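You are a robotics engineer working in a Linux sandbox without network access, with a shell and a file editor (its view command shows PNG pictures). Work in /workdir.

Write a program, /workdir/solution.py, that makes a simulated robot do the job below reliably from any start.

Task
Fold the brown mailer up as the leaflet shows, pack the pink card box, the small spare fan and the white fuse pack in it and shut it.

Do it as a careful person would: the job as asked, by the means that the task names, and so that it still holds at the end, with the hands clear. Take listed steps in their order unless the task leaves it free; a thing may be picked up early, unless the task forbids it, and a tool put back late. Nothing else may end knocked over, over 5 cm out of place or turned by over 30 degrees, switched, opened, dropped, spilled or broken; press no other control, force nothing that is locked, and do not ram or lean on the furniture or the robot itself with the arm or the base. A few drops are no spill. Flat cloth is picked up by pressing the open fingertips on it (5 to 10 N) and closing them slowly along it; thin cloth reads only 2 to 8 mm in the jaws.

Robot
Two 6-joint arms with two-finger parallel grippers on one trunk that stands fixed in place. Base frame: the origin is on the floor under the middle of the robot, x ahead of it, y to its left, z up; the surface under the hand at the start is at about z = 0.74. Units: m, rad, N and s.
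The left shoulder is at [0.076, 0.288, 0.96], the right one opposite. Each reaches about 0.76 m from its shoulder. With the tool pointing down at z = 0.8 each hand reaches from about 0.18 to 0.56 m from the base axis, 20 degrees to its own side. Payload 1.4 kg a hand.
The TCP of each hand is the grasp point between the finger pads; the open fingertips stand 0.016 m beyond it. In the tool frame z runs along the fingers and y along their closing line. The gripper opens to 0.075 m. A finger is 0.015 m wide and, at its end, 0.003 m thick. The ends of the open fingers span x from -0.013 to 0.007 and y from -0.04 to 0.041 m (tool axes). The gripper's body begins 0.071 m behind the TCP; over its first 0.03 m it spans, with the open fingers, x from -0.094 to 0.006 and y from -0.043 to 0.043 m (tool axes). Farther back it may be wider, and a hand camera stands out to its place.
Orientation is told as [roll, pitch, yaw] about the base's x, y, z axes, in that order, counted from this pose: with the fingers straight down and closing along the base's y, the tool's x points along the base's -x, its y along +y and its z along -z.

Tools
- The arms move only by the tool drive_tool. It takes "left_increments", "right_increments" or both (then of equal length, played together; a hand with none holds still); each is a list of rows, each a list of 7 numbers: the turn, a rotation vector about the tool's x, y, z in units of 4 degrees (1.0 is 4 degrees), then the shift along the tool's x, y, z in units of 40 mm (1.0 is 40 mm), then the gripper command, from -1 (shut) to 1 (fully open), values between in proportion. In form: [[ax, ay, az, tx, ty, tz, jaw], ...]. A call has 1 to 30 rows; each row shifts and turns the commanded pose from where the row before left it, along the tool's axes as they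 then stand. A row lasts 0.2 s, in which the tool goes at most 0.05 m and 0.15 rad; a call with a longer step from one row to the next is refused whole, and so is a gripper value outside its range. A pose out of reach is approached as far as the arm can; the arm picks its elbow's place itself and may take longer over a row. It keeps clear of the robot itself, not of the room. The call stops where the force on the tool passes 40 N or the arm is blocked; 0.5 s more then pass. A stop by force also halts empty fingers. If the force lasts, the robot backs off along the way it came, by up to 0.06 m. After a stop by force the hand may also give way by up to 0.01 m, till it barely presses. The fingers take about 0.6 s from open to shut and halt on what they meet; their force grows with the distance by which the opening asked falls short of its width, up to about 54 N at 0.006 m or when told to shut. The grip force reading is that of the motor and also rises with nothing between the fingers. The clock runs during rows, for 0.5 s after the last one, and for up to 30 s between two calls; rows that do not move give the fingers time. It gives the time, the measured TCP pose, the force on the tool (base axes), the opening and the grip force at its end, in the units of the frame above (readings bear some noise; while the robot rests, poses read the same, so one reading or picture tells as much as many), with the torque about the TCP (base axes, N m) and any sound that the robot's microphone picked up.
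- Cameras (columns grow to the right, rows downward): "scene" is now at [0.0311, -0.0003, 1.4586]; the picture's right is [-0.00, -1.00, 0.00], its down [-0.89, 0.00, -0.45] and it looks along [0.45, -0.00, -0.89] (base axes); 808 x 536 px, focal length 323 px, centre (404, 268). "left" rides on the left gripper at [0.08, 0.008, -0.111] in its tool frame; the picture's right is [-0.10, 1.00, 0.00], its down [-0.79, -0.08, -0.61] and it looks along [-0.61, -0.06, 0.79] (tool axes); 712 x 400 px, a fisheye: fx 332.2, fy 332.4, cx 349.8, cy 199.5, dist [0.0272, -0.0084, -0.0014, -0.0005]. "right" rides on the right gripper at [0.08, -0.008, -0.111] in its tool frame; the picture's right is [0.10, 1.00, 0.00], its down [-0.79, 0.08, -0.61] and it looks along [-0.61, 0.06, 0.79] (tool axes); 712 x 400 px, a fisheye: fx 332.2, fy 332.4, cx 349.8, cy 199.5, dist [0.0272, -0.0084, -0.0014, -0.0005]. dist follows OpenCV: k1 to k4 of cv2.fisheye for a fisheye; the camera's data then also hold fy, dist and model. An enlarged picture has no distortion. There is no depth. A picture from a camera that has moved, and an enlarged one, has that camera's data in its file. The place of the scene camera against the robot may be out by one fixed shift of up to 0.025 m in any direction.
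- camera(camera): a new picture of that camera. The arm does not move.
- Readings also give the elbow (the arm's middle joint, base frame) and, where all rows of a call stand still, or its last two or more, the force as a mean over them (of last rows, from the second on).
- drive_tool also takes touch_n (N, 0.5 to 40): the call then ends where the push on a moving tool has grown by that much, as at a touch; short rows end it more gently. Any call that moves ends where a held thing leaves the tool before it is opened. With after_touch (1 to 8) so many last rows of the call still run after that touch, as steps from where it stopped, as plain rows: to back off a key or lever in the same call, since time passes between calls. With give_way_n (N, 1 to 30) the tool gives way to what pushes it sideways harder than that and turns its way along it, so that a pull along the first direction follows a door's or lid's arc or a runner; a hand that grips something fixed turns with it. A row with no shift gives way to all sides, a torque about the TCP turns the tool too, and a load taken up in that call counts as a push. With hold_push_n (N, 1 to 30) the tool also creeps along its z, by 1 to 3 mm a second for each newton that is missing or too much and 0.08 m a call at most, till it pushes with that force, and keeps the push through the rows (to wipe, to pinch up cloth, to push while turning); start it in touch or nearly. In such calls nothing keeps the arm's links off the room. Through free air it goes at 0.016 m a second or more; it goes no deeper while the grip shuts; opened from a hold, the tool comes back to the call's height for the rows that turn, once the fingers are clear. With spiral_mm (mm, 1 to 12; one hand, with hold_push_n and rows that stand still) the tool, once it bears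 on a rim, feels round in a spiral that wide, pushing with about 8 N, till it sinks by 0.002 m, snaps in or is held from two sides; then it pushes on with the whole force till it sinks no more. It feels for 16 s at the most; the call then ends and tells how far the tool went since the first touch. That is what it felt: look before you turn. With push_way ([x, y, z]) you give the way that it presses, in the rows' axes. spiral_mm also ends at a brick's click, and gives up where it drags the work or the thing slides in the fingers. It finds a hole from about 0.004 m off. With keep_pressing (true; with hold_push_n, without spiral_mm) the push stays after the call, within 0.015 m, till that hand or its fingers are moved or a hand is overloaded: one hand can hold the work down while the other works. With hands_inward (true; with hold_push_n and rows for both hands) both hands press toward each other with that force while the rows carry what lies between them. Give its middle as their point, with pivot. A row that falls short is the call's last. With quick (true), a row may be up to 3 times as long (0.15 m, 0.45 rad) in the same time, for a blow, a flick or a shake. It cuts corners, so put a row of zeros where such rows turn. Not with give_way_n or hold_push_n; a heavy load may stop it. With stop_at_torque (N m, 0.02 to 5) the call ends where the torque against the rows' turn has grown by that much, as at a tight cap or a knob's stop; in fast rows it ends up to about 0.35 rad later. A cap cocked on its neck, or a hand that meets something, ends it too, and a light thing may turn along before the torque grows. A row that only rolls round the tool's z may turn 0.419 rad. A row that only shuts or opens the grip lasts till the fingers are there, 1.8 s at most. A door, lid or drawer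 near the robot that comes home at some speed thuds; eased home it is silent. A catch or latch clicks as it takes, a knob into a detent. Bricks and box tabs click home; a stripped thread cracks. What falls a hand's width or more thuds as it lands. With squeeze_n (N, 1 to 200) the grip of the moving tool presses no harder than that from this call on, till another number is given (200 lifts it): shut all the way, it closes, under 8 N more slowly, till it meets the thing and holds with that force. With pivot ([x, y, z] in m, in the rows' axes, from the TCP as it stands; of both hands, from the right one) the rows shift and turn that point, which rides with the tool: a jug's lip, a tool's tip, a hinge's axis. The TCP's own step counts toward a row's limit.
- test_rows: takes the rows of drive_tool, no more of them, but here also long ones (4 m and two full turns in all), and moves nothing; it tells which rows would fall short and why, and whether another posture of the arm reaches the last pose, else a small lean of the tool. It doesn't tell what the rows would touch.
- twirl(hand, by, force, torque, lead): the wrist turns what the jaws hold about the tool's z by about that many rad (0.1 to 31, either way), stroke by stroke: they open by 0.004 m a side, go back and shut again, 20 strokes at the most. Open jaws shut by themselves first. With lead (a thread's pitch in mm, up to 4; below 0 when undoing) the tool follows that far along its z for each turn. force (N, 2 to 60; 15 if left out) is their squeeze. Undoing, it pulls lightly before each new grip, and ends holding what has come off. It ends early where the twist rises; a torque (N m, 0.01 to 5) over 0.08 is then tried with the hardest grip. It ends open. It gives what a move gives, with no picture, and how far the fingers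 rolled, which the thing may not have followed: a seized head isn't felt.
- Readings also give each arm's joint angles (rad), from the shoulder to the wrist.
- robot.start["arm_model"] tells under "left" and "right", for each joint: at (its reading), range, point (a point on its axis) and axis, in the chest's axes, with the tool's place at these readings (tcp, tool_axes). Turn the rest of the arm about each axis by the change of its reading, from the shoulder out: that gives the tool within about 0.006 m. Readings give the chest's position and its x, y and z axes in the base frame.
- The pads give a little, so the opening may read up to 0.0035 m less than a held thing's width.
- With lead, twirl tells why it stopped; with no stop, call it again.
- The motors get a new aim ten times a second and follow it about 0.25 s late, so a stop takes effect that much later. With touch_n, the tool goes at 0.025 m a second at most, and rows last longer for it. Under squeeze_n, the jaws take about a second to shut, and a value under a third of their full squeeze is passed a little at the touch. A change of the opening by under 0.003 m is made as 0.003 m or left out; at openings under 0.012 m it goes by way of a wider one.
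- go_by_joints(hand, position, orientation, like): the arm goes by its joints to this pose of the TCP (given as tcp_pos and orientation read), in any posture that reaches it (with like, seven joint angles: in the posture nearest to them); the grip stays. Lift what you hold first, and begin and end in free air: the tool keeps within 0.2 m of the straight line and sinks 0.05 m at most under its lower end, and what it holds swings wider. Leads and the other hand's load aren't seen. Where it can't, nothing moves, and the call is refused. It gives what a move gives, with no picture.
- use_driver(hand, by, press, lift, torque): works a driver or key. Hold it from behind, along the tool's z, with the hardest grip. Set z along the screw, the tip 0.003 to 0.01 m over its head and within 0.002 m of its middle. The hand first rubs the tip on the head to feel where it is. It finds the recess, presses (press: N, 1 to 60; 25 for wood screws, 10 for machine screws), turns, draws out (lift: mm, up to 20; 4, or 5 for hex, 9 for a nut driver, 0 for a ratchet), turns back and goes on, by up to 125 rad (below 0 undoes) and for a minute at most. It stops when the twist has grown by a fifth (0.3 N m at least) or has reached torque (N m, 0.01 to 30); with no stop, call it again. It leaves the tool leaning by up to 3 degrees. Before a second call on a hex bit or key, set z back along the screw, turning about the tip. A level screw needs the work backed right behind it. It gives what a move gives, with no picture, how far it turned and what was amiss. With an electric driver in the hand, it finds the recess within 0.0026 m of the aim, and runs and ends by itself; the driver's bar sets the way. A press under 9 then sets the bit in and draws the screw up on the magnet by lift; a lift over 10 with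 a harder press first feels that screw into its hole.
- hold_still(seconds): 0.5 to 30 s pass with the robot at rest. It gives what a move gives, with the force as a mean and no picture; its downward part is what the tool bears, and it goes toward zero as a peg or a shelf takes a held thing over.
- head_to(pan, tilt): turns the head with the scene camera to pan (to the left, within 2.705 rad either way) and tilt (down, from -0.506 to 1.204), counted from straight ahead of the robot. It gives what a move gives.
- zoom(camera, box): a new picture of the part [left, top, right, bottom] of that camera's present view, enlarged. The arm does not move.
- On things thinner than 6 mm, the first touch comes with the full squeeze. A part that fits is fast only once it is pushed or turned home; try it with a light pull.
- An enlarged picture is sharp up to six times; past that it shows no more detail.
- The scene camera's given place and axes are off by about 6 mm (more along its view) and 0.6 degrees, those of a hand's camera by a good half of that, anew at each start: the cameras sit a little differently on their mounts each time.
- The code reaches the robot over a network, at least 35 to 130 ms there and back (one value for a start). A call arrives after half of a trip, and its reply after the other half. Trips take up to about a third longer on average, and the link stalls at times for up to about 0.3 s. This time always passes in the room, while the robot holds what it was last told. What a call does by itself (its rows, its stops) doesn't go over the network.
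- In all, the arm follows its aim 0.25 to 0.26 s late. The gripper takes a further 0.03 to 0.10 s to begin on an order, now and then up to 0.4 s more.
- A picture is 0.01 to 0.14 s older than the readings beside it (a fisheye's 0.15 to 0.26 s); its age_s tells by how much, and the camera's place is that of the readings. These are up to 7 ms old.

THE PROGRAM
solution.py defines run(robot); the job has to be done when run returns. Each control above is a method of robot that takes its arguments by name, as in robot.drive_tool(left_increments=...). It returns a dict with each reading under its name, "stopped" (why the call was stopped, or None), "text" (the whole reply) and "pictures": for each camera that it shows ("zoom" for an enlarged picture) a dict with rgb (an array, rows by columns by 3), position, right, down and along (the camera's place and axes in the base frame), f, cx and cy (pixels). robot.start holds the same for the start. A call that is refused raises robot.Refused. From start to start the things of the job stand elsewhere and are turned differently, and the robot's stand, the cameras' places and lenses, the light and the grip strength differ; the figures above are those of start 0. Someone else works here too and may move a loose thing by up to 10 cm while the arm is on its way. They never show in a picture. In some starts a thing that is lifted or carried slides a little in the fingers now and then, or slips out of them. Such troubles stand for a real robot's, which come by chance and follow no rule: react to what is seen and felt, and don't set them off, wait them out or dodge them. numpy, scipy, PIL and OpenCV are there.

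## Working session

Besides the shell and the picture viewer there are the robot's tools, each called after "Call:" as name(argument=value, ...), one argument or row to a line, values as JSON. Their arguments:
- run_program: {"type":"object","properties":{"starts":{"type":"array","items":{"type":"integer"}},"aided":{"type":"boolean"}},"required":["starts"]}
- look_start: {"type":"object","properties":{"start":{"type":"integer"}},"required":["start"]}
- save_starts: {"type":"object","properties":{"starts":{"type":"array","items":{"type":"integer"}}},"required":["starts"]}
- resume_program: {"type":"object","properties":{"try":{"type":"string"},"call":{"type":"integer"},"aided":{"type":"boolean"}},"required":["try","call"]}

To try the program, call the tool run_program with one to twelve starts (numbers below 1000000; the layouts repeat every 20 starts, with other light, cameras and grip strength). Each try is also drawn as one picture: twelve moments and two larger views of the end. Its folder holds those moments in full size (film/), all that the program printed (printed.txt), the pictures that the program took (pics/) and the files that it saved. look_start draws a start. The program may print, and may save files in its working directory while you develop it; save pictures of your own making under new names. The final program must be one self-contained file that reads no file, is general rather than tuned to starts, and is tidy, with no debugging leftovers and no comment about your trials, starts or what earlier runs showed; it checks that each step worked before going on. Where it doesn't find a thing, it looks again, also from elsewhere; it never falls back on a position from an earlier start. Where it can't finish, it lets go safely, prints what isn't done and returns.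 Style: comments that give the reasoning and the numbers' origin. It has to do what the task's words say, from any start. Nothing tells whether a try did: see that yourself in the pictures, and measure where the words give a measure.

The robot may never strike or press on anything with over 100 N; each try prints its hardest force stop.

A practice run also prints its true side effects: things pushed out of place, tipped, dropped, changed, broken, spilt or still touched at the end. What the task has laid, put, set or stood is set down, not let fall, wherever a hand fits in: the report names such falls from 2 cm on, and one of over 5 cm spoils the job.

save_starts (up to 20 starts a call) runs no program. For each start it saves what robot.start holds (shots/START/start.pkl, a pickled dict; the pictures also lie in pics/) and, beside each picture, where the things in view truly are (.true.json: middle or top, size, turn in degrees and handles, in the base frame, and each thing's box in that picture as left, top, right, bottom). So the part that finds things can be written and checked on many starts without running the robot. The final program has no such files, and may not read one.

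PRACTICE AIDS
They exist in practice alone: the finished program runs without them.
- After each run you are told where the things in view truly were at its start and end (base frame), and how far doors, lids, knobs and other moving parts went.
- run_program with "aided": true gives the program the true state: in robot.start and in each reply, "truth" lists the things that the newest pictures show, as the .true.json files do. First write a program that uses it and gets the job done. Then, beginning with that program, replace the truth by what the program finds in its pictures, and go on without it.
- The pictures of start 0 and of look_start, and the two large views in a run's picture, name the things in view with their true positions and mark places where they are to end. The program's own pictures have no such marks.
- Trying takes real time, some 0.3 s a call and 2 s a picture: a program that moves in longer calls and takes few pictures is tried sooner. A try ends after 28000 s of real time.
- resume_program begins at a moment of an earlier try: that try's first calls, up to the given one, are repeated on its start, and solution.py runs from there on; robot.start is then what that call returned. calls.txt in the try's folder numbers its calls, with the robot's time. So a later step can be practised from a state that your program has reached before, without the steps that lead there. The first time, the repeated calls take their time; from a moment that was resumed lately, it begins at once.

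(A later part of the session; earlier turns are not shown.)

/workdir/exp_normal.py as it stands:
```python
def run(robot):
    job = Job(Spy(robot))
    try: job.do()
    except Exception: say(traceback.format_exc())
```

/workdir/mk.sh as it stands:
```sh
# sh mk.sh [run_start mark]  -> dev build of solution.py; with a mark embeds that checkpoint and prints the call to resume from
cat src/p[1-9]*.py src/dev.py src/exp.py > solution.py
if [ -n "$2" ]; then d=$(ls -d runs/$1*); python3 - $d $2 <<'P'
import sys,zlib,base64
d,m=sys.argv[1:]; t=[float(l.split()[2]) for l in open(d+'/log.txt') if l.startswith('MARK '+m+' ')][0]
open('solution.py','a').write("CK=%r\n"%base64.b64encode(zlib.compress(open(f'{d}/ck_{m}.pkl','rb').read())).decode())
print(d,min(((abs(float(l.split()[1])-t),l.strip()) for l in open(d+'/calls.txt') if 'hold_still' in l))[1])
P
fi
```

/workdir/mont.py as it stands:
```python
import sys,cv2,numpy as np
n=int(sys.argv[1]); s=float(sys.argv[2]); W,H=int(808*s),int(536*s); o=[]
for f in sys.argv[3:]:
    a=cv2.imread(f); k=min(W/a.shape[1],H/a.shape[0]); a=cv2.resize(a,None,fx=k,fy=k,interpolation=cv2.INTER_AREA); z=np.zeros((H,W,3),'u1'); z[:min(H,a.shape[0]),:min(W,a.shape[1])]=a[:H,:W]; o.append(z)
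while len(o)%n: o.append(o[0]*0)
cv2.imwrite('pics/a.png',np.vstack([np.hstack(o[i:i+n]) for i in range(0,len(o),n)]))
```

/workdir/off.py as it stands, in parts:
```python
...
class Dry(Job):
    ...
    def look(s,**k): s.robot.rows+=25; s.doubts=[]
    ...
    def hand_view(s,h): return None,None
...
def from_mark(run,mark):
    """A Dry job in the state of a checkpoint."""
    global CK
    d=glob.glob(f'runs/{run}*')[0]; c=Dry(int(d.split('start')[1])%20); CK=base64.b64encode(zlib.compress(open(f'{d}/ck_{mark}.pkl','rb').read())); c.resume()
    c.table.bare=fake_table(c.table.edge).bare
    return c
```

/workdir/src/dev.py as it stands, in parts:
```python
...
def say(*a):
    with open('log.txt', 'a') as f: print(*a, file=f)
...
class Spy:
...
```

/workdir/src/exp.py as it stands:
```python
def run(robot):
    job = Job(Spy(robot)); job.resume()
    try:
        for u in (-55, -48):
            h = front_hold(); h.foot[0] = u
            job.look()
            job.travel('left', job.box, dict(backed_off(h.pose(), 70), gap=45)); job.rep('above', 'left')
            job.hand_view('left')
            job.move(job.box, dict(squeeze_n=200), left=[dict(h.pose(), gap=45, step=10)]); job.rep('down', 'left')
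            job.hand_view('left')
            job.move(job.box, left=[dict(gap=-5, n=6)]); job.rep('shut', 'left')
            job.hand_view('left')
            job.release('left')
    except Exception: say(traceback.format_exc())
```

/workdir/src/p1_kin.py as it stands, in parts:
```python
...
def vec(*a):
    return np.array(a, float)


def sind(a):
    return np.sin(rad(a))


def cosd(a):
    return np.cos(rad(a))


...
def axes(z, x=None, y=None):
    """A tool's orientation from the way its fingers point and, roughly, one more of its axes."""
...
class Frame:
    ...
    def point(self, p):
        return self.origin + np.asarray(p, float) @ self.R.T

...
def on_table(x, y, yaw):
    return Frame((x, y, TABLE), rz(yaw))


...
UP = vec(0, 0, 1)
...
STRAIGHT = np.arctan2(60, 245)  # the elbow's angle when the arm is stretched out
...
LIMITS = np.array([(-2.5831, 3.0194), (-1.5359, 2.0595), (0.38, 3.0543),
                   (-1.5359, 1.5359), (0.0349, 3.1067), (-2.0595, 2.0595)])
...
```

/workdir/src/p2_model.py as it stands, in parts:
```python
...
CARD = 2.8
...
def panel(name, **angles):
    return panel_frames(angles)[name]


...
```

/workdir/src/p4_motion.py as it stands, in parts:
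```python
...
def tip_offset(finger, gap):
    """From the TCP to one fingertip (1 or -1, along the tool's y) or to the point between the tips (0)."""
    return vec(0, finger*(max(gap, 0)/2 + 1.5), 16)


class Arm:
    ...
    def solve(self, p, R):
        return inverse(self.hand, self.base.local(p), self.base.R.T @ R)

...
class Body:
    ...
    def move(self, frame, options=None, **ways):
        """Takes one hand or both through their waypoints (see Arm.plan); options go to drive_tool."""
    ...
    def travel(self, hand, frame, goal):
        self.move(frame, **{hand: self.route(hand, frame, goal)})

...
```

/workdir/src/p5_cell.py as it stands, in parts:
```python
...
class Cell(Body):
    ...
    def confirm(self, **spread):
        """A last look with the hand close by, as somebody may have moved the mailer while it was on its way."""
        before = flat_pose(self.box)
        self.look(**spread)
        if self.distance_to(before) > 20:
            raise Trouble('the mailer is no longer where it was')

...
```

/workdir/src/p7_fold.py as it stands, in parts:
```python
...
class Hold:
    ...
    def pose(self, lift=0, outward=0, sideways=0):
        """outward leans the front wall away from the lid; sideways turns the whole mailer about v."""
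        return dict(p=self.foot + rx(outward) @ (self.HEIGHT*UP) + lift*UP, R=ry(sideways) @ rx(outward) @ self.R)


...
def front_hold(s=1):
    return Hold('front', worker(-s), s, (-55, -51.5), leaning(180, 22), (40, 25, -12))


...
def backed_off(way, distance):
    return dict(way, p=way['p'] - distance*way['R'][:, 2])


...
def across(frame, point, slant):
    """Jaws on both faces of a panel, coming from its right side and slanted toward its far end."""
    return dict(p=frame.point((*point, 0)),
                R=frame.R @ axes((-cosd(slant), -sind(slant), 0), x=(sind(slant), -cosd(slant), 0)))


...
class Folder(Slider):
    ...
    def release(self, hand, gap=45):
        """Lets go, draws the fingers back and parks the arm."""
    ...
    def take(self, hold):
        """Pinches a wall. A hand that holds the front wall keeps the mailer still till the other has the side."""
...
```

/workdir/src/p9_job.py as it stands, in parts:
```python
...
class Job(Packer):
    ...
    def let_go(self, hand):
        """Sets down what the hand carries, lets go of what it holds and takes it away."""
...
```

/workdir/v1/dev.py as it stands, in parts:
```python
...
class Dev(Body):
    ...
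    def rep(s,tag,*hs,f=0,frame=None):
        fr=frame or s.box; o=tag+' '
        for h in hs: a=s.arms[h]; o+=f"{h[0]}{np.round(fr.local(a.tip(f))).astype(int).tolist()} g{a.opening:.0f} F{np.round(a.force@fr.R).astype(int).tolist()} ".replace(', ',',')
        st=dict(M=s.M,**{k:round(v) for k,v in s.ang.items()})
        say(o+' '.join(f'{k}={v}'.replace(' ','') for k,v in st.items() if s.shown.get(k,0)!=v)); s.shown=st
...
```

Call:
resume_program(
  try="078_start7",
  call=516,
  aided=true,
)

```text
start 7: the program ran to its end; ended at 1457 s after 31 calls; force stops 0; side effects: spares box front is still touched; picture: runs/080_start7/film.png
truly, at the start (base frame, m): brown mailer middle [0.471, -0.017, 0.741], turned -84.0 degrees; pink card box middle [0.396, -0.326, 0.748], turned 34.0 degrees; brown mailer inside top [0.475, -0.017, 0.743], turned -84.0 degrees; small spare fan middle [0.555, 0.193, 0.748], turned 56.0 degrees; white fuse pack middle [0.508, -0.331, 0.748], turned 91.0 degrees; brown mailer right front ear middle [0.401, -0.132, 0.741], turned to -0.0 degrees (shut 90.0, open 0.0); brown mailer right inner wall middle [0.49, -0.205, 0.741], turned to -0.0 degrees (shut 90.0, open 0.0); brown mailer right wall top middle [0.487, -0.171, 0.741], turned to -0.0 degrees (shut 90.0, open 0.0); brown mailer right outer wall middle [0.483, -0.136, 0.741], turned to -0.0 degrees (shut 90.0, open 0.0); brown mailer front wall middle [0.389, -0.026, 0.741], turned to 0.0 degrees (shut 90.0, open 0.0); brown mailer right back ear middle [0.563, -0.116, 0.741], turned to 0.0 degrees (shut 90.0, open 0.0); brown mailer left inner wall middle [0.451, 0.171, 0.741], turned to -0.0 degrees (shut 90.0, open 0.0); brown mailer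 left front ear middle [0.379, 0.082, 0.741], turned to -0.0 degrees (shut 90.0, open 0.0); brown mailer back wall middle [0.554, -0.008, 0.741], turned to -0.0 degrees (shut 90.0, open 0.0); brown mailer left wall top middle [0.455, 0.137, 0.741], turned to -0.0 degrees (shut 90.0, open 0.0); brown mailer right lid wing middle [0.645, -0.1, 0.741], turned to 0.0 degrees (shut 90.0, open 0.0)
truly, at the end (base frame, m): brown mailer middle [0.458, -0.019, 0.742], turned -72.0 degrees; pink card box middle [0.464, -0.028, 0.751], turned 18.0 degrees; brown mailer inside top [0.461, -0.018, 0.743], turned -72.0 degrees; small spare fan middle [0.443, 0.027, 0.751], turned -72.0 degrees; white fuse pack middle [0.476, -0.073, 0.751], turned 18.0 degrees; brown mailer right inner wall middle [0.483, -0.096, 0.775], turned to 98.8 degrees (shut 90.0, open 0.0); brown mailer right outer wall middle [0.485, -0.103, 0.773], turned to 89.6 degrees (shut 90.0, open 0.0); brown mailer right wall top middle [0.484, -0.1, 0.805], turned to 80.5 degrees (shut 90.0, open 0.0); brown mailer front wall middle [0.409, -0.035, 0.773], turned to 90.1 degrees (shut 90.0, open 0.0); brown mailer right back ear middle [0.512, -0.091, 0.772], turned to 89.5 degrees (shut 90.0, open 0.0); brown mailer back wall middle [0.507, -0.003, 0.773], turned to 89.5 degrees (shut 90.0, open 0.0); brown mailer right lid wing middle [0.555, -0.092, 0.851], turned to 0.6 degrees (shut 90.0, open 0.0); brown mailer left front ear middle [0.403, 0.053, 0.772], turned to 89.5 degrees (shut 90.0, open 0.0); brown mailer lid middle [0.524, 0.003, 0.851], turned to -20.2 degrees (shut 90.0, open 0.0); brown mailer left inner wall middle [0.432, 0.058, 0.775], turned to 95.3 degrees (shut 90.0, open 0.0); brown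 mailer left wall top middle [0.431, 0.062, 0.805], turned to 84.0 degrees (shut 90.0, open 0.0)
truly, parts that move: brown mailer right front ear turns from 90 (shut) to 0 (open) degrees: -0 at the start, -6.9 to 153.1 on the way, 89.5 at the end; brown mailer right inner wall turns from 90 (shut) to 0 (open) degrees: -0 at the start, -0 to 111.6 on the way, 98.8 at the end; brown mailer right wall top turns from 90 (shut) to 0 (open) degrees: -0 at the start, -0 to 99 on the way, 80.5 at the end; brown mailer right outer wall turns from 90 (shut) to 0 (open) degrees: -0 at the start, -0 to 90.4 on the way, 89.6 at the end; brown mailer front wall turns from 90 (shut) to 0 (open) degrees: 0 at the start, 0 to 138.3 on the way, 90.1 at the end; brown mailer right back ear turns from 90 (shut) to 0 (open) degrees: 0 at the start, -45.9 to 144.8 on the way, 89.5 at the end; brown mailer left inner wall turns from 90 (shut) to 0 (open) degrees: -0 at the start, -0 to 110.8 on the way, 95.3 at the end; brown mailer left front ear turns from 90 (shut) to 0 (open) degrees: -0 at the start, -6.9 to 154.8 on the way, 89.5 at the end
```

```bash
cd /workdir; cat runs/080*/log.txt | cut -c1-200; cp exp_normal.py src/exp.py; python3 mont.py 3 0.55 $(ls runs/080*/pics/*left.png | tail -6)
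```

```text
   seen #2 wrong0 n183 x=454(-0.9~0.1) y=-12(+2.0~0.1) yaw=-72(+0.2~0.1)
1408 above l[-83,-55,91] g44.8 F[0,-1,-1] x=455 y=-14 yaw=-72 feR=90 innerR=99 outerR=90 topR=80 front=90 beR=90 back=89 feL=90 innerL=98 lid=-21 topL=81 outerL=90 beL=90 wingL=87
   TIGHT hands,stand,leaflet [  2. 141. 250.]
1411 down l[-62,-52,37] g44.8 F[13,5,-9] innerL=95 topL=84
   TIGHT hands,stand,leaflet [  2. 141. 250.]
1414 shut l[-62,-50,37] g2.4 F[9,4,-6] 
   TIGHT hands,stand,leaflet [  2. 141. 250.]
   TIGHT hands,stand,leaflet [  7. 139. 250.]
   seen #6 wrong0 n165 x=454(-1.6~0.1) y=-13(+1.7~0.1) yaw=-72(+0.3~0.1)
1437 above l[-77,-55,90] g44.8 F[2,1,-1] 
   TIGHT hands,stand,leaflet [ -6. 143. 250.]
1440 down l[-59,-51,42] g44.8 F[13,4,-10] x=458 y=-16
   TIGHT hands,stand,leaflet [ -6. 143. 250.]
1444 shut l[-57,-50,42] g2.4 F[10,3,-9] y=-19
   TIGHT hands,stand,leaflet [ -6. 143. 250.]
   TIGHT hands,stand,leaflet [ -0. 141. 250.]
```

View /workdir/pics/a.png

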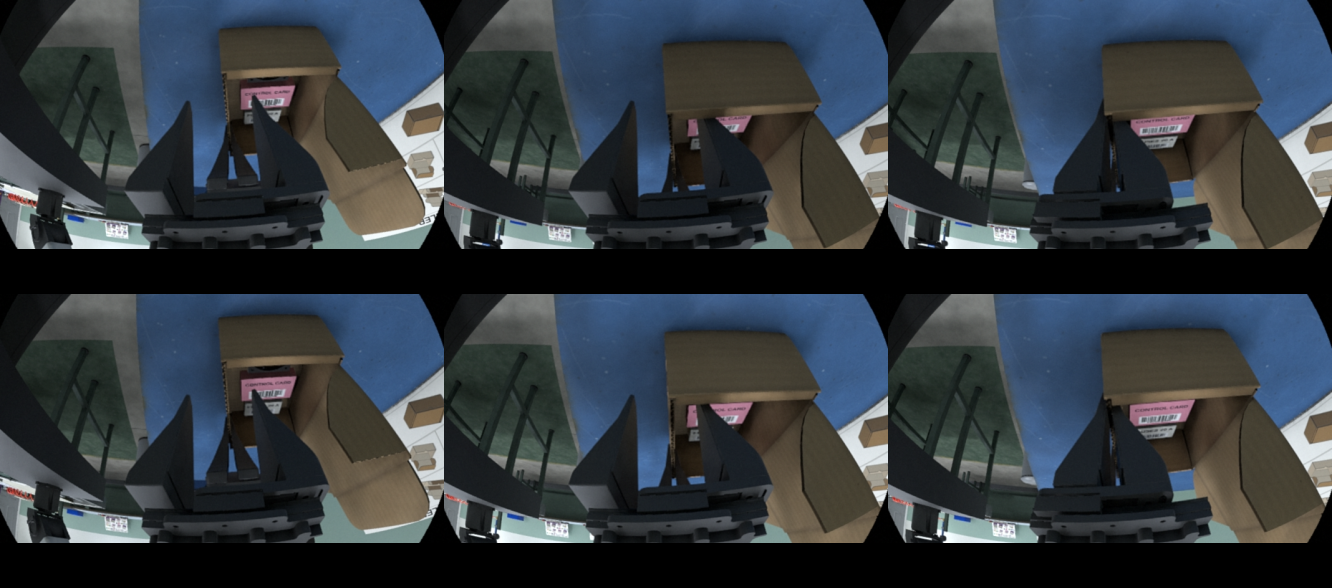

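```bash
cd /workdir; cat > src/exp.py <<'E'
def run(robot):
    job = Job(Spy(robot)); job.resume()
    try:
        job.release('right')
        for u, w in ((-55, 0), (-55, 1), (-48, 0)):
            h = front_hold(); h.foot[0] = u
            job.look()
            job.travel('left', job.box, dict(backed_off(h.pose(), 70), gap=45)); job.rep('above', 'left')
            if w:
                job.move(job.box, dict(squeeze_n=200), left=[dict(h.pose(), gap=45, step=10)]); job.rep('down', 'left')
                job.hand_view('left')
                job.move(job.box, left=[dict(gap=-5, n=6)])
            else:
                job.move(job.box, dict(squeeze_n=200), left=[dict(h.pose(), gap=45, step=10), dict(gap=-5, n=6)])
            job.rep('shut', 'left')
            job.hand_view('left')
            job.release('left')
    except Exception: say(traceback.format_exc())
E
sh mk.sh 078_start7 s11
```

```text
runs/078_start7 516 1398.8 s hold_still
```

Call:
resume_program(
  try="078_start7",
  call=516,
  aided=true,
)

```text
start 7: the program ran to its end; ended at 1493 s after 38 calls; force stops 0; side effects: none; picture: runs/081_start7/film.png
truly, at the start (base frame, m): brown mailer middle [0.471, -0.017, 0.741], turned -84.0 degrees; pink card box middle [0.396, -0.326, 0.748], turned 34.0 degrees; brown mailer inside top [0.475, -0.017, 0.743], turned -84.0 degrees; small spare fan middle [0.555, 0.193, 0.748], turned 56.0 degrees; white fuse pack middle [0.508, -0.331, 0.748], turned 91.0 degrees; brown mailer right front ear middle [0.401, -0.132, 0.741], turned to -0.0 degrees (shut 90.0, open 0.0); brown mailer right inner wall middle [0.49, -0.205, 0.741], turned to -0.0 degrees (shut 90.0, open 0.0); brown mailer right wall top middle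 [0.487, -0.171, 0.741], turned to -0.0 degrees (shut 90.0, open 0.0); brown mailer right outer wall middle [0.483, -0.136, 0.741], turned to -0.0 degrees (shut 90.0, open 0.0); brown mailer front wall middle [0.389, -0.026, 0.741], turned to 0.0 degrees (shut 90.0, open 0.0); brown mailer right back ear middle [0.563, -0.116, 0.741], turned to 0.0 degrees (shut 90.0, open 0.0); brown mailer left inner wall middle [0.451, 0.171, 0.741], turned to -0.0 degrees (shut 90.0, open 0.0); brown mailer left front ear middle [0.379, 0.082, 0.741], turned to -0.0 degrees (shut 90.0, open 0.0); brown mailer back wall middle [0.554, -0.008, 0.741], turned to -0.0 degrees (shut 90.0, open 0.0); brown mailer left wall top middle [0.455, 0.137, 0.741], turned to -0.0 degrees (shut 90.0, open 0.0); brown mailer right lid wing middle [0.645, -0.1, 0.741], turned to 0.0 degrees (shut 90.0, open 0.0)
truly, at the end (base frame, m): brown mailer middle [0.453, -0.014, 0.741], turned -72.0 degrees; pink card box middle [0.459, -0.024, 0.751], turned 18.0 degrees; brown mailer inside top [0.457, -0.013, 0.743], turned -72.0 degrees; small spare fan middle [0.44, 0.031, 0.751], turned -72.0 degrees; white fuse pack middle [0.472, -0.069, 0.751], turned 18.0 degrees
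truly, parts that move: brown mailer right front ear turns from 90 (shut) to 0 (open) degrees: -0 at the start, -0 to 89.5 on the way, 89.5 at the end; brown mailer right inner wall turns from 90 (shut) to 0 (open) degrees: -0 at the start, -0 to 98.9 on the way, 98.9 at the end; brown mailer right wall top turns from 90 (shut) to 0 (open) degrees: -0 at the start, -0 to 80.4 on the way, 80.4 at the end; brown mailer right outer wall turns from 90 (shut) to 0 (open) degrees: -0 at the start, -0 to 89.6 on the way, 89.6 at the end; brown mailer front wall turns from 90 (shut) to 0 (open) degrees: 0 at the start, 0 to 90.2 on the way, 89.9 at the end; brown mailer right back ear turns from 90 (shut) to 0 (open) degrees: 0 at the start, 0 to 89.5 on the way, 89.5 at the end; brown mailer left inner wall turns from 90 (shut) to 0 (open) degrees: -0 at the start, -0 to 98.1 on the way, 96.6 at the end; brown mailer left front ear turns from 90 (shut) to 0 (open) degrees: -0 at the start, -0 to 89.5 on the way, 89.5 at the end
```

```bash
cd /workdir; cat runs/081*/log.txt | cut -c1-200; cp exp_normal.py src/exp.py; python3 mont.py 2 0.7 $(ls runs/081*/pics/*left.png | tail -4)
```

```text
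   seen #2 wrong0 n246 x=454(-1.3~0.1) y=-12(+2.1~0.1) yaw=-72(-0.0~0.1)
1420 above l[-84,-52,92] g44.8 F[0,1,0] x=455 y=-14 yaw=-72 innerR=99 outerR=90 topR=80 front=90 beR=90 back=89 innerL=98 lid=-21 topL=81 outerL=90 feR=90 feL=90 beL=89 wingL=87
1424 shut l[-58,-51,27] g2.0 F[4,1,-2] 
   seen #4 wrong0 n244 x=452(-1.6~0.1) y=-11(+2.1~0.1) yaw=-72(-0.3~0.1)
1447 above l[-83,-53,91] g44.8 F[1,-1,-3] 
1449 down l[-57,-54,26] g44.8 F[3,2,-1] topL=83
1453 shut l[-57,-53,26] g2.0 F[2,1,-1] x=453
   seen #7 wrong0 n237 x=451(-1.7~0.1) y=-12(+2.2~0.1) yaw=-72(-0.3~0.1)
1476 above l[-75,-54,92] g45.2 F[0,1,-2] 
1480 shut l[-50,-51,26] g2.0 F[4,1,-1] 
```

View /workdir/pics/a.png

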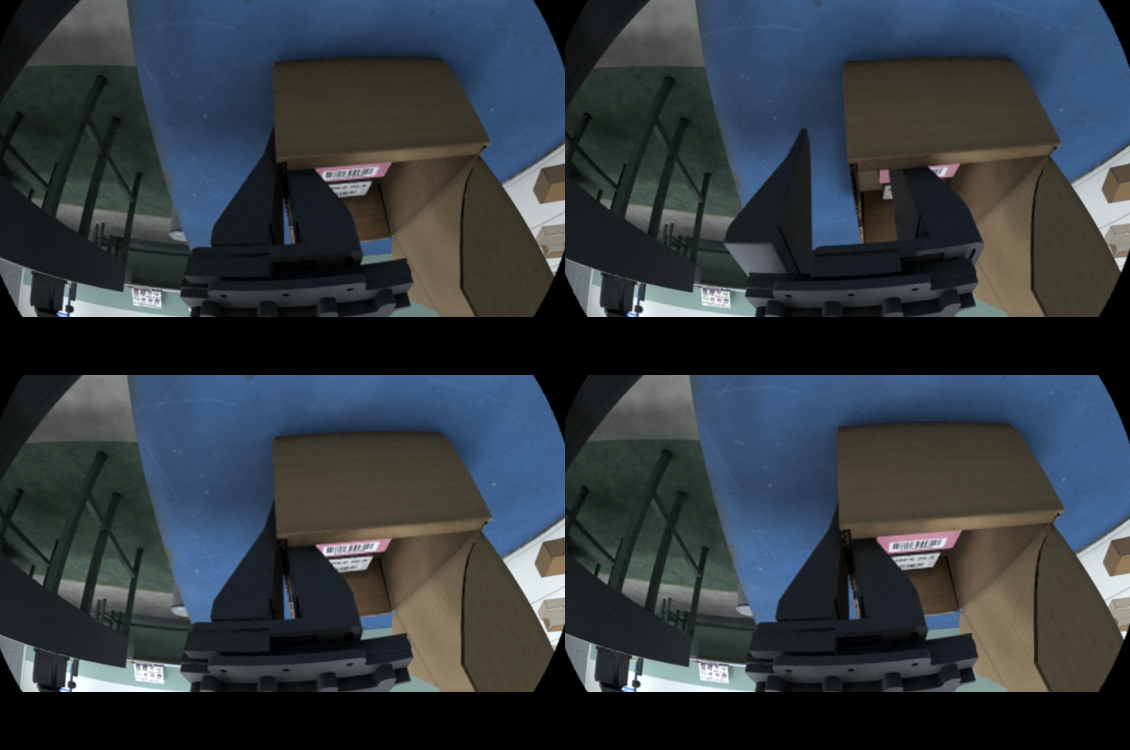

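```bash
cd /workdir; python3 mont.py 2 0.8 runs/078_start7/pics/576_zoom.png runs/078_start7/pics/586_zoom.png runs/078_start10/pics/527_zoom.png runs/078_start7/pics/595_zoom.png; sed -n '516,552p' runs/078_start7/calls.txt | tr '\n' ';'
```

```text
516 1398.8 s hold_still;517 1401.6 s drive_tool;518 1403.3 s drive_tool;519 1410.1 s drive_tool;520 1411.4 s drive_tool;521 1411.5 s zoom;522 1418.7 s drive_tool;523 1420.5 s drive_tool;524 1420.5 s zoom;525 1424.2 s drive_tool;526 1426.0 s drive_tool;527 1427.6 s drive_tool;528 1434.4 s drive_tool;529 1435.2 s drive_tool;530 1435.3 s zoom;531 1442.5 s drive_tool;532 1444.3 s drive_tool;533 1444.4 s zoom;534 1448.3 s drive_tool;535 1450.1 s drive_tool;536 1451.7 s drive_tool;537 1458.5 s drive_tool;538 1459.3 s drive_tool;539 1459.4 s zoom;540 1466.5 s drive_tool;541 1468.0 s drive_tool;542 1468.1 s zoom;543 1471.8 s drive_tool;544 1473.6 s drive_tool;545 1475.2 s drive_tool;546 1482.1 s drive_tool;547 1483.0 s drive_tool;
```

View /workdir/pics/a.png

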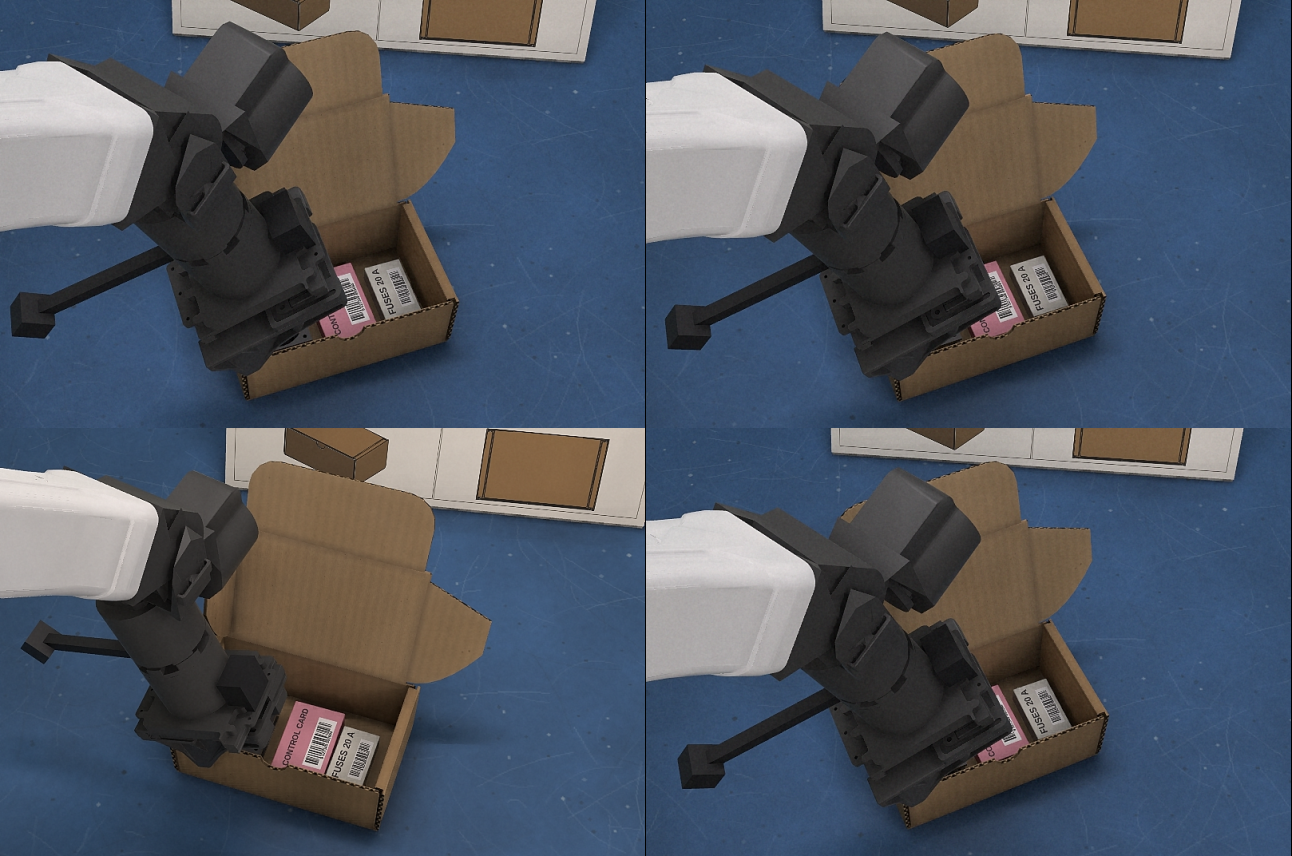

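```bash
cd /workdir; cat > src/exp.py <<'E'
def run(robot):
    job = Job(Spy(robot)); job.resume()
    try:
        for k in range(4):
            try:
                job.take(front_hold())
            except Trouble:
                job.hand_view('left'); job.look()
            job.let_go('left')
    except Exception: say(traceback.format_exc())
E
sh mk.sh 078_start7 s11
```

```text
runs/078_start7 516 1398.8 s hold_still
```

Call:
resume_program(
  try="078_start7",
  call=516,
  aided=true,
)

```text
start 7: the program ran to its end; ended at 1514 s after 47 calls; force stops 0; side effects: none; picture: runs/082_start7/film.png
truly, at the start (base frame, m): brown mailer middle [0.471, -0.017, 0.741], turned -84.0 degrees; pink card box middle [0.396, -0.326, 0.748], turned 34.0 degrees; brown mailer inside top [0.475, -0.017, 0.743], turned -84.0 degrees; small spare fan middle [0.555, 0.193, 0.748], turned 56.0 degrees; white fuse pack middle [0.508, -0.331, 0.748], turned 91.0 degrees; brown mailer right front ear middle [0.401, -0.132, 0.741], turned to -0.0 degrees (shut 90.0, open 0.0); brown mailer right inner wall middle [0.49, -0.205, 0.741], turned to -0.0 degrees (shut 90.0, open 0.0); brown mailer right wall top middle [0.487, -0.171, 0.741], turned to -0.0 degrees (shut 90.0, open 0.0); brown mailer right outer wall middle [0.483, -0.136, 0.741], turned to -0.0 degrees (shut 90.0, open 0.0); brown mailer front wall middle [0.389, -0.026, 0.741], turned to 0.0 degrees (shut 90.0, open 0.0); brown mailer right back ear middle [0.563, -0.116, 0.741], turned to 0.0 degrees (shut 90.0, open 0.0); brown mailer left inner wall middle [0.451, 0.171, 0.741], turned to -0.0 degrees (shut 90.0, open 0.0); brown mailer left front ear middle [0.379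, 0.082, 0.741], turned to -0.0 degrees (shut 90.0, open 0.0); brown mailer back wall middle [0.554, -0.008, 0.741], turned to -0.0 degrees (shut 90.0, open 0.0); brown mailer left wall top middle [0.455, 0.137, 0.741], turned to -0.0 degrees (shut 90.0, open 0.0); brown mailer right lid wing middle [0.645, -0.1, 0.741], turned to 0.0 degrees (shut 90.0, open 0.0)
truly, at the end (base frame, m): brown mailer middle [0.446, -0.011, 0.741], turned -68.0 degrees; pink card box middle [0.452, -0.02, 0.751], turned 22.0 degrees; brown mailer inside top [0.45, -0.009, 0.743], turned -68.0 degrees; small spare fan middle [0.427, 0.033, 0.751], turned -67.0 degrees; white fuse pack middle [0.467, -0.064, 0.751], turned 21.0 degrees
truly, parts that move: brown mailer right front ear turns from 90 (shut) to 0 (open) degrees: -0 at the start, -0 to -0 on the way, -0 at the end; brown mailer right inner wall turns from 90 (shut) to 0 (open) degrees: -0 at the start, -0 to 98.9 on the way, 98.7 at the end; brown mailer right wall top turns from 90 (shut) to 0 (open) degrees: -0 at the start, -0 to 80.6 on the way, 80.6 at the end; brown mailer right outer wall turns from 90 (shut) to 0 (open) degrees: -0 at the start, -0 to 89.6 on the way, 89.6 at the end; brown mailer front wall turns from 90 (shut) to 0 (open) degrees: 0 at the start, 0 to 90.2 on the way, 89.7 at the end; brown mailer right back ear turns from 90 (shut) to 0 (open) degrees: 0 at the start, 0 to 89.5 on the way, 89.5 at the end; brown mailer left inner wall turns from 90 (shut) to 0 (open) degrees: -0 at the start, -0 to 98.1 on the way, 86.2 at the end; brown mailer left front ear turns from 90 (shut) to 0 (open) degrees: -0 at the start, -0 to 89.5 on the way, 89.4 at the end
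```

```bash
cd /workdir; cat runs/082*/log.txt | cut -c1-200; cp exp_normal.py src/exp.py; ls runs/082*/pics/ | tail; tail -45 runs/082*/calls.txt | head -20| tr '\n' ';'
```

```text
   seen #2 wrong0 n243 x=454(-1.4~0.1) y=-12(+2.0~0.1) yaw=-72(-0.0~0.1)
   seen #3 wrong0 n130 x=454(-1.4~0.1) y=-12(+2.2~0.1) yaw=-72(-0.0~0.1)
1424 pinched wall l[-58,-43,30] g0.0 F[0,-2,-2] x=452 y=-14 yaw=-70 innerR=99 outerR=90 topR=80 front=90 beR=90 back=89 innerL=86 lid=-20 topL=94 outerL=90 feR=90 feL=89 beL=89 wingL=87
   seen #5 wrong0 n130 x=451(-1.3~0.1) y=-12(+2.1~0.1) yaw=-71(-0.5~0.1)
   seen #6 wrong0 n211 x=449(-1.5~0.1) y=-11(+2.7~0.1) yaw=-70(+0.1~0.1)
   seen #7 wrong0 n120 x=449(-1.4~0.2) y=-11(+2.9~0.1) yaw=-70(+0.1~0.1)
1450 pinched wall l[-55,-43,29] g0.0 F[0,-2,-2] x=448 y=-12 yaw=-68
   seen #9 wrong0 n125 x=447(-1.2~0.2) y=-10(+2.2~0.1) yaw=-68(-0.1~0.1)
   seen #10 wrong0 n185 x=445(-2.0~0.2) y=-9(+2.7~0.1) yaw=-67(-0.4~0.1)
   seen #11 wrong0 n101 x=445(-2.0~0.2) y=-9(+2.9~0.2) yaw=-67(-0.4~0.1)
1476 pinched wall l[-58,-52,27] g2.0 F[3,1,0] 
   seen #12 wrong0 n186 x=444(-1.6~0.2) y=-9(+2.0~0.1) yaw=-68(-0.9~0.1)
   seen #13 wrong0 n102 x=444(-1.6~0.2) y=-9(+2.2~0.2) yaw=-68(-0.9~0.1)
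1502 pinched wall l[-58,-51,25] g2.0 F[2,0,0] x=446
598_zoom.json
598_zoom.png
603_zoom.json
603_zoom.png
606_zoom.json
606_zoom.png
613_zoom.json
613_zoom.png
616_zoom.json
616_zoom.png
519 1403.4 s drive_tool;520 1410.2 s drive_tool;521 1411.6 s drive_tool;522 1411.7 s zoom;523 1418.8 s drive_tool;524 1420.6 s drive_tool;525 1420.7 s zoom;526 1424.3 s drive_tool;527 1425.4 s hold_still;528 1425.5 s camera;529 1425.6 s zoom;530 1427.7 s drive_tool;531 1429.3 s drive_tool;532 1436.0 s drive_tool;533 1436.8 s drive_tool;534 1436.9 s zoom;535 1444.0 s drive_tool;536 1445.7 s drive_tool;537 1445.8 s zoom;538 1449.7 s drive_tool;
```

```bash
cd /workdir; python3 mont.py 2 0.85 $(ls runs/082*/pics/*left.png | tail -2) 
```

```text
(no output)
```

View /workdir/pics/a.png

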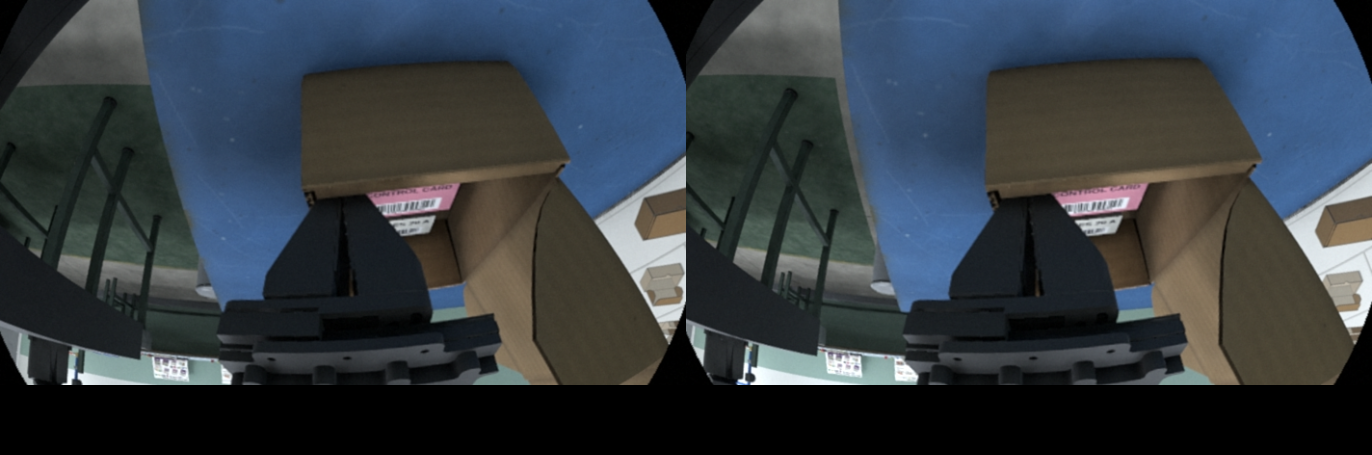

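```bash
cd /workdir; cat > src/exp.py <<'E'
def run(robot):
    job = Job(Spy(robot)); job.resume()
    try:
        job.release('right')
        for v in 'AAAABBBBCCCCDDDD':
            h = front_hold(); h.foot[0] = -48 if v == 'B' else -55
            job.look()
            job.travel('left', job.box, dict(backed_off(h.pose(), 70), gap=45)); job.confirm()
            down = dict(h.pose(), gap=45, step=10)
            if v == 'D':
                job.move(job.box, dict(squeeze_n=200), left=[down]); job.rep('down', 'left'); job.move(job.box, left=[dict(gap=-5, n=6)])
            elif v == 'C':
                job.move(job.box, dict(squeeze_n=200), left=[down, dict(gap=13, n=2), dict(gap=-5, n=6)])
            else:
                job.move(job.box, dict(squeeze_n=200), left=[down, dict(gap=-5, n=6)])
            job.rep('shut ' + v, 'left')
            job.move(job.box, left=[dict(gap=25, n=4), backed_off(h.pose(), 70), dict(by=(-60, 40, 40), gap=0)])
    except Exception: say(traceback.format_exc())
E
sh mk.sh 078_start7 s11
```

```text
runs/078_start7 516 1398.8 s hold_still
```

Call:
resume_program(
  try="078_start7",
  call=516,
  aided=true,
)

```text
start 7: the program ran to its end; ended at 1517 s after 50 calls; force stops 1, the hardest at 40 N; side effects: none; picture: runs/083_start7/film.png
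truly, at the start (base frame, m): brown mailer middle [0.471, -0.017, 0.741], turned -84.0 degrees; pink card box middle [0.396, -0.326, 0.748], turned 34.0 degrees; brown mailer inside top [0.475, -0.017, 0.743], turned -84.0 degrees; small spare fan middle [0.555, 0.193, 0.748], turned 56.0 degrees; white fuse pack middle [0.508, -0.331, 0.748], turned 91.0 degrees; brown mailer right front ear middle [0.401, -0.132, 0.741], turned to -0.0 degrees (shut 90.0, open 0.0); brown mailer right inner wall middle [0.49, -0.205, 0.741], turned to -0.0 degrees (shut 90.0, open 0.0); brown mailer right wall top middle [0.487, -0.171, 0.741], turned to -0.0 degrees (shut 90.0, open 0.0); brown mailer right outer wall middle [0.483, -0.136, 0.741], turned to -0.0 degrees (shut 90.0, open 0.0); brown mailer front wall middle [0.389, -0.026, 0.741], turned to 0.0 degrees (shut 90.0, open 0.0); brown mailer right back ear middle [0.563, -0.116, 0.741], turned to 0.0 degrees (shut 90.0, open 0.0); brown mailer left inner wall middle [0.451, 0.171, 0.741], turned to -0.0 degrees (shut 90.0, open 0.0); brown mailer left front ear middle [0.379, 0.082, 0.741], turned to -0.0 degrees (shut 90.0, open 0.0); brown mailer back wall middle [0.554, -0.008, 0.741], turned to -0.0 degrees (shut 90.0, open 0.0); brown mailer left wall top middle [0.455, 0.137, 0.741], turned to -0.0 degrees (shut 90.0, open 0.0); brown mailer right lid wing middle [0.645, -0.1, 0.741], turned to 0.0 degrees (shut 90.0, open 0.0)
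truly, at the end (base frame, m): brown mailer middle [0.416, -0.012, 0.741], turned -55.0 degrees; pink card box middle [0.416, -0.003, 0.751], turned 35.0 degrees; small spare fan middle [0.384, 0.033, 0.751], turned -55.0 degrees; white fuse pack middle [0.432, -0.039, 0.751], turned 35.0 degrees; brown mailer left wall top middle [0.367, 0.057, 0.804], turned to 94.2 degrees (shut 90.0, open 0.0); brown mailer left inner wall middle [0.369, 0.054, 0.773], turned to 85.9 degrees (shut 90.0, open 0.0); brown mailer left outer wall middle [0.365, 0.06, 0.773], turned to 89.6 degrees (shut 90.0, open 0.0); brown mailer front wall middle [0.375, -0.042, 0.773], turned to 91.1 degrees (shut 90.0, open 0.0); brown mailer left lid wing middle [0.41, 0.08, 0.859], turned to 86.8 degrees (shut 90.0, open 0.0); brown mailer back wall middle [0.458, 0.018, 0.773], turned to 89.4 degrees (shut 90.0, open 0.0); brown mailer lid middle [0.473, 0.028, 0.851], turned to -20.0 degrees (shut 90.0, open 0.0); brown mailer right inner wall middle [0.455, -0.067, 0.783], turned to 87.2 degrees (shut 90.0, open 0.0); brown mailer right front ear middle [0.442, -0.098, 0.771], turned to 89.3 degrees (shut 90.0, open 0.0); brown mailer right wall top middle [0.467, -0.084, 0.806], turned to 59.3 degrees (shut 90.0, open 0.0); brown mailer right outer wall middle [0.468, -0.085, 0.773], turned to 87.0 degrees (shut 90.0, open 0.0); brown mailer right back ear middle [0.489, -0.065, 0.772], turned to 89.2 degrees (shut 90.0, open 0.0)
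truly, parts that move: brown mailer right front ear turns from 90 (shut) to 0 (open) degrees: -0 at the start, -0 to 89.3 on the way, 89.3 at the end; brown mailer right inner wall turns from 90 (shut) to 0 (open) degrees: -0 at the start, -0 to 98.9 on the way, 87.2 at the end; brown mailer right wall top turns from 90 (shut) to 0 (open) degrees: -0 at the start, -0 to 80.9 on the way, 59.3 at the end; brown mailer right outer wall turns from 90 (shut) to 0 (open) degrees: -0 at the start, -0 to 89.6 on the way, 87 at the end; brown mailer front wall turns from 90 (shut) to 0 (open) degrees: 0 at the start, 0 to 91.1 on the way, 91.1 at the end; brown mailer right back ear turns from 90 (shut) to 0 (open) degrees: 0 at the start, 0 to 89.5 on the way, 89.2 at the end; brown mailer left inner wall turns from 90 (shut) to 0 (open) degrees: -0 at the start, -0 to 98.1 on the way, 85.9 at the end; brown mailer left front ear turns from 90 (shut) to 0 (open) degrees: -0 at the start, -0 to 89.5 on the way, 89.4 at the end
```

```bash
cd /workdir; grep -v seen runs/083*/log.txt | cut -c1-120; cp exp_normal.py src/exp.py
```

```text
1424 shut A l[-58,-42,30] g0.0 F[1,-2,-2] x=454 y=-13 yaw=-70 innerR=99 outerR=90 topR=80 front=89 beR=90 back=89 innerL
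1437 shut A l[-56,-51,27] g2.0 F[2,0,-1] x=443 y=-11 yaw=-65
1447 shut A l[-56,-42,29] g0.0 F[0,-2,-2] x=440
1460 shut A l[-54,-44,29] g0.0 F[-2,0,-1] x=427 yaw=-58
1472 shut B l[-51,-53,26] g2.0 F[3,0,-1] x=415 yaw=-54
1484 shut B l[-50,-52,26] g2.0 F[3,0,-2] 
1496 shut B l[-49,-53,27] g2.0 F[1,0,-2] 
1508 shut B l[-51,-52,27] g2.0 F[3,0,-1] 
   NOTE stopped in row 9 (left hand): the force on the tool passed its limit at 40 N (the readings are from after the st
Traceback (most recent call last):
  File "solution.py", line 2087, in run
    job.move(job.box, dict(squeeze_n=200), left=[down, dict(gap=13, n=2), dict(gap=-5, n=6)])
    ~~~~~~~~^^^^^^^^^^^^^^^^^^^^^^^^^^^^^^^^^^^^^^^^^^^^^^^^^^^^^^^^^^^^^^^^^^^^^^^^^^^^^^^^^
  File "solution.py", line 812, in move
    raise Trouble(reply['stopped'].split(';')[0])
<run_path>.Trouble: stopped in row 9 (left hand): the force on the tool passed its limit at 40 N (the readings are from 
```

```bash
cd /workdir; cat > t5.py <<'E'
from off import *
import off
off.say=lambda *a:0
CS=[from_mark(f'078_start{s}','s12') for s in (0,2,3,4,5,6,9,10)]
def which(a,p,R):
    q=a.solve(p,R)-a.offset; m=np.r_[q-LIMITS[:,0],LIMITS[:,1]-q,2.58*(0.9975-np.cos((q[2]-STRAIGHT)/2))]; k=m.argmin()
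    return m[k],('reach' if k==12 else f'q{k%6+1}'+'-+'[k//6])
def tuck_at(lid,tuck,u=26,sl=60): return across(panel('tuck',back=89,lid=lid,tuck=tuck),(u,234.1),sl)
def straddle(lid,tuck,sl=32):
    angles=dict(back=90.5,lid=lid,tuck=tuck); a=panel('lid',**angles).point((15,180,-CARD/2)); b=panel('tuck',**angles).point((15,255,-CARD/2))
    y=(b-a)/np.linalg.norm(b-a); inward=np.cross((1,0,0),y)
    return dict(p=b+1.5*y-6.3*sind(sl)*inward,R=axes(cosd(sl)*inward-(sind(sl),0,0),y=y),f=1,gap=np.linalg.norm(b-a)-1)
def press(lid,line,gap,sl=32):
    y=vec(0,-sind(line),cosd(line))
    return dict(p=panel('lid',back=90.5,lid=lid).point((15,182,-CARD/2-3))-4*UP,f=-1,gap=gap,R=axes(cosd(sl)*np.cross((1,0,0),y)-(sind(sl),0,0),y=y))
def ev(ways,pose):
    box=on_table(*pose); o=[]
    for n,w in ways:
        R=box.R@w['R']; p=box.point(w['p'])-R@tip_offset(w.get('f',0),w.get('gap',0))
        m=min(which(c.arms['right'],p,R) for c in CS); o.append((m[0],n+':'+m[1]))
    return o
def W1(sl=60,back=55): return [('pre-24',backed_off(tuck_at(-24,-4,sl=sl),back)),('pre-18',backed_off(tuck_at(-18,0,sl=sl),back)),('grip-24',tuck_at(-24,-4,sl=sl)),*[(f't{a}',tuck_at(np.interp(a,(50,124),(-18,-34)),a,sl=sl)) for a in (30,60,90,124)],*[(f'l{l}',tuck_at(l,t,sl=sl)) for l,t in ((0,70),(36,50),(12,66))]]
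def pre(l,t,sl=32): w=straddle(l,t,sl); return dict(w,p=w['p']+45*vec(0,cosd(l+36),sind(l+36)))
def W2(sl=32): return [('spre0',pre(0,73,sl)),('spre15',pre(15,60,sl)),('s0',straddle(0,73,sl)),*[(f's{l}/{t}',straddle(l,t,sl)) for l,t in ((38,73),(42,116),(68,113))],('p71',press(71,116,42,sl)),('p91',press(91,85,58,sl))]
def show(o): return ' '.join(f'{n}={m:.2f}' for m,n in o)
if __name__=='__main__':
    print(show(ev(W1(),(462,2,-131)))); print(show(ev(W2(),(456,10,-131))))
    for name,W in (('tuck',W1()),('shut',W2())):
        R=sorted(((min(ev(W,p)),p) for p in itertools.product((420,440,460,480,500),(-60,-30,0,30,60),(-110,-120,-130,-140,-150))),reverse=True)
        for m,p in R[:5]: print(name,p,round(m[0],2),m[1])
E
python3 t5.py
```

```text
pre-24:q4+=-0.05 pre-18:reach=0.07 grip-24:reach=0.00 t30:reach=0.40 t60:reach=0.65 t90:q5+=0.67 t124:q4-=0.09 l0:q5+=0.50 l36:q5+=0.21 l12:q5+=0.36
spre0:reach=0.00 spre15:reach=0.12 s0:reach=0.15 s38/73:reach=0.53 s42/116:reach=0.66 s68/113:reach=0.74 p71:reach=0.72 p91:reach=0.67
tuck (420, 30, -130) 0.08 t124:q4-
tuck (420, 60, -130) 0.08 pre-24:reach
tuck (460, -30, -140) 0.07 t124:q4-
tuck (460, 0, -140) 0.07 l36:q5+
tuck (480, 0, -140) 0.07 pre-24:reach
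shut (420, -30, -150) 0.59 spre0:q5-
shut (420, -60, -150) 0.57 spre0:q5-
shut (440, -30, -150) 0.55 spre0:reach
shut (440, -60, -150) 0.53 spre0:reach
shut (420, 0, -150) 0.48 s68/113:reach
```

```bash
cd /workdir; cat > t_.py <<'E'
from t5 import *
def hold(p):
    box=on_table(*p); h=front_hold(); h.foot[0]=-46; w=h.pose(6); R=box.R@w['R']; q=box.point(w['p'])-16*R[:,2]
    return min(which(c.arms['left'],q,R) for c in CS)
for sl in (60,52,45,38):
    W=W1(sl,45); S=W2()
    R=sorted(((min(min(ev(W,p)),min(ev(S,(p[0]-7,p[1]+8,p[2]))),hold(p)),p) for p in itertools.product((435,450,465),(-30,0,30),(-125,-131,-137,-143))),reverse=True)
    for m,p in R[:3]: print(sl,p,round(m[0],2),m[1],hold(p))
    print('   ',[(p,round(m[0],2),m[1]) for m,p in R if p[0]==465][:2])
E
python3 t_.py
```

```text
60 (435, 30, -131) 0.07 pre-24:reach (np.float64(0.09245683964439966), 'q6-')
60 (465, -30, -137) 0.06 t124:q4- (np.float64(0.06442225363603993), 'q6-')
60 (435, 0, -137) 0.04 q6- (np.float64(0.03876661963311978), 'q6-')
    [((465, -30, -137), np.float64(0.06), 't124:q4-'), ((465, 0, -137), np.float64(0.01), 'q6-')]
52 (450, 30, -131) 0.04 spre0:reach (np.float64(0.07654830616366115), 'q6-')
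52 (435, 30, -131) 0.02 t124:q4- (np.float64(0.09245683964439966), 'q6-')
52 (465, 0, -137) 0.01 q6- (np.float64(0.006249701989693879), 'q6-')
    [((465, 0, -137), np.float64(0.01), 'q6-'), ((465, 30, -131), np.float64(0.0), 'spre0:reach')]
45 (465, 30, -131) -0.0 t124:q4- (np.float64(0.06161687363284751), 'q6-')
45 (465, 30, -125) -0.02 t124:q4- (np.float64(0.18190502927960028), 'q6-')
45 (435, 30, -137) -0.03 t124:q4- (np.float64(-0.025507046851270143), 'q6-')
    [((465, 30, -131), np.float64(-0.0), 't124:q4-'), ((465, 30, -125), np.float64(-0.02), 't124:q4-')]
38 (465, 30, -137) -0.06 q6- (np.float64(-0.055016281940956535), 'q6-')
38 (465, 30, -131) -0.07 t124:q4- (np.float64(0.06161687363284751), 'q6-')
38 (450, 30, -137) -0.07 t124:q4- (np.float64(-0.040723554147509056), 'q6-')
    [((465, 30, -137), np.float64(-0.06), 'q6-'), ((465, 30, -131), np.float64(-0.07), 't124:q4-')]
```

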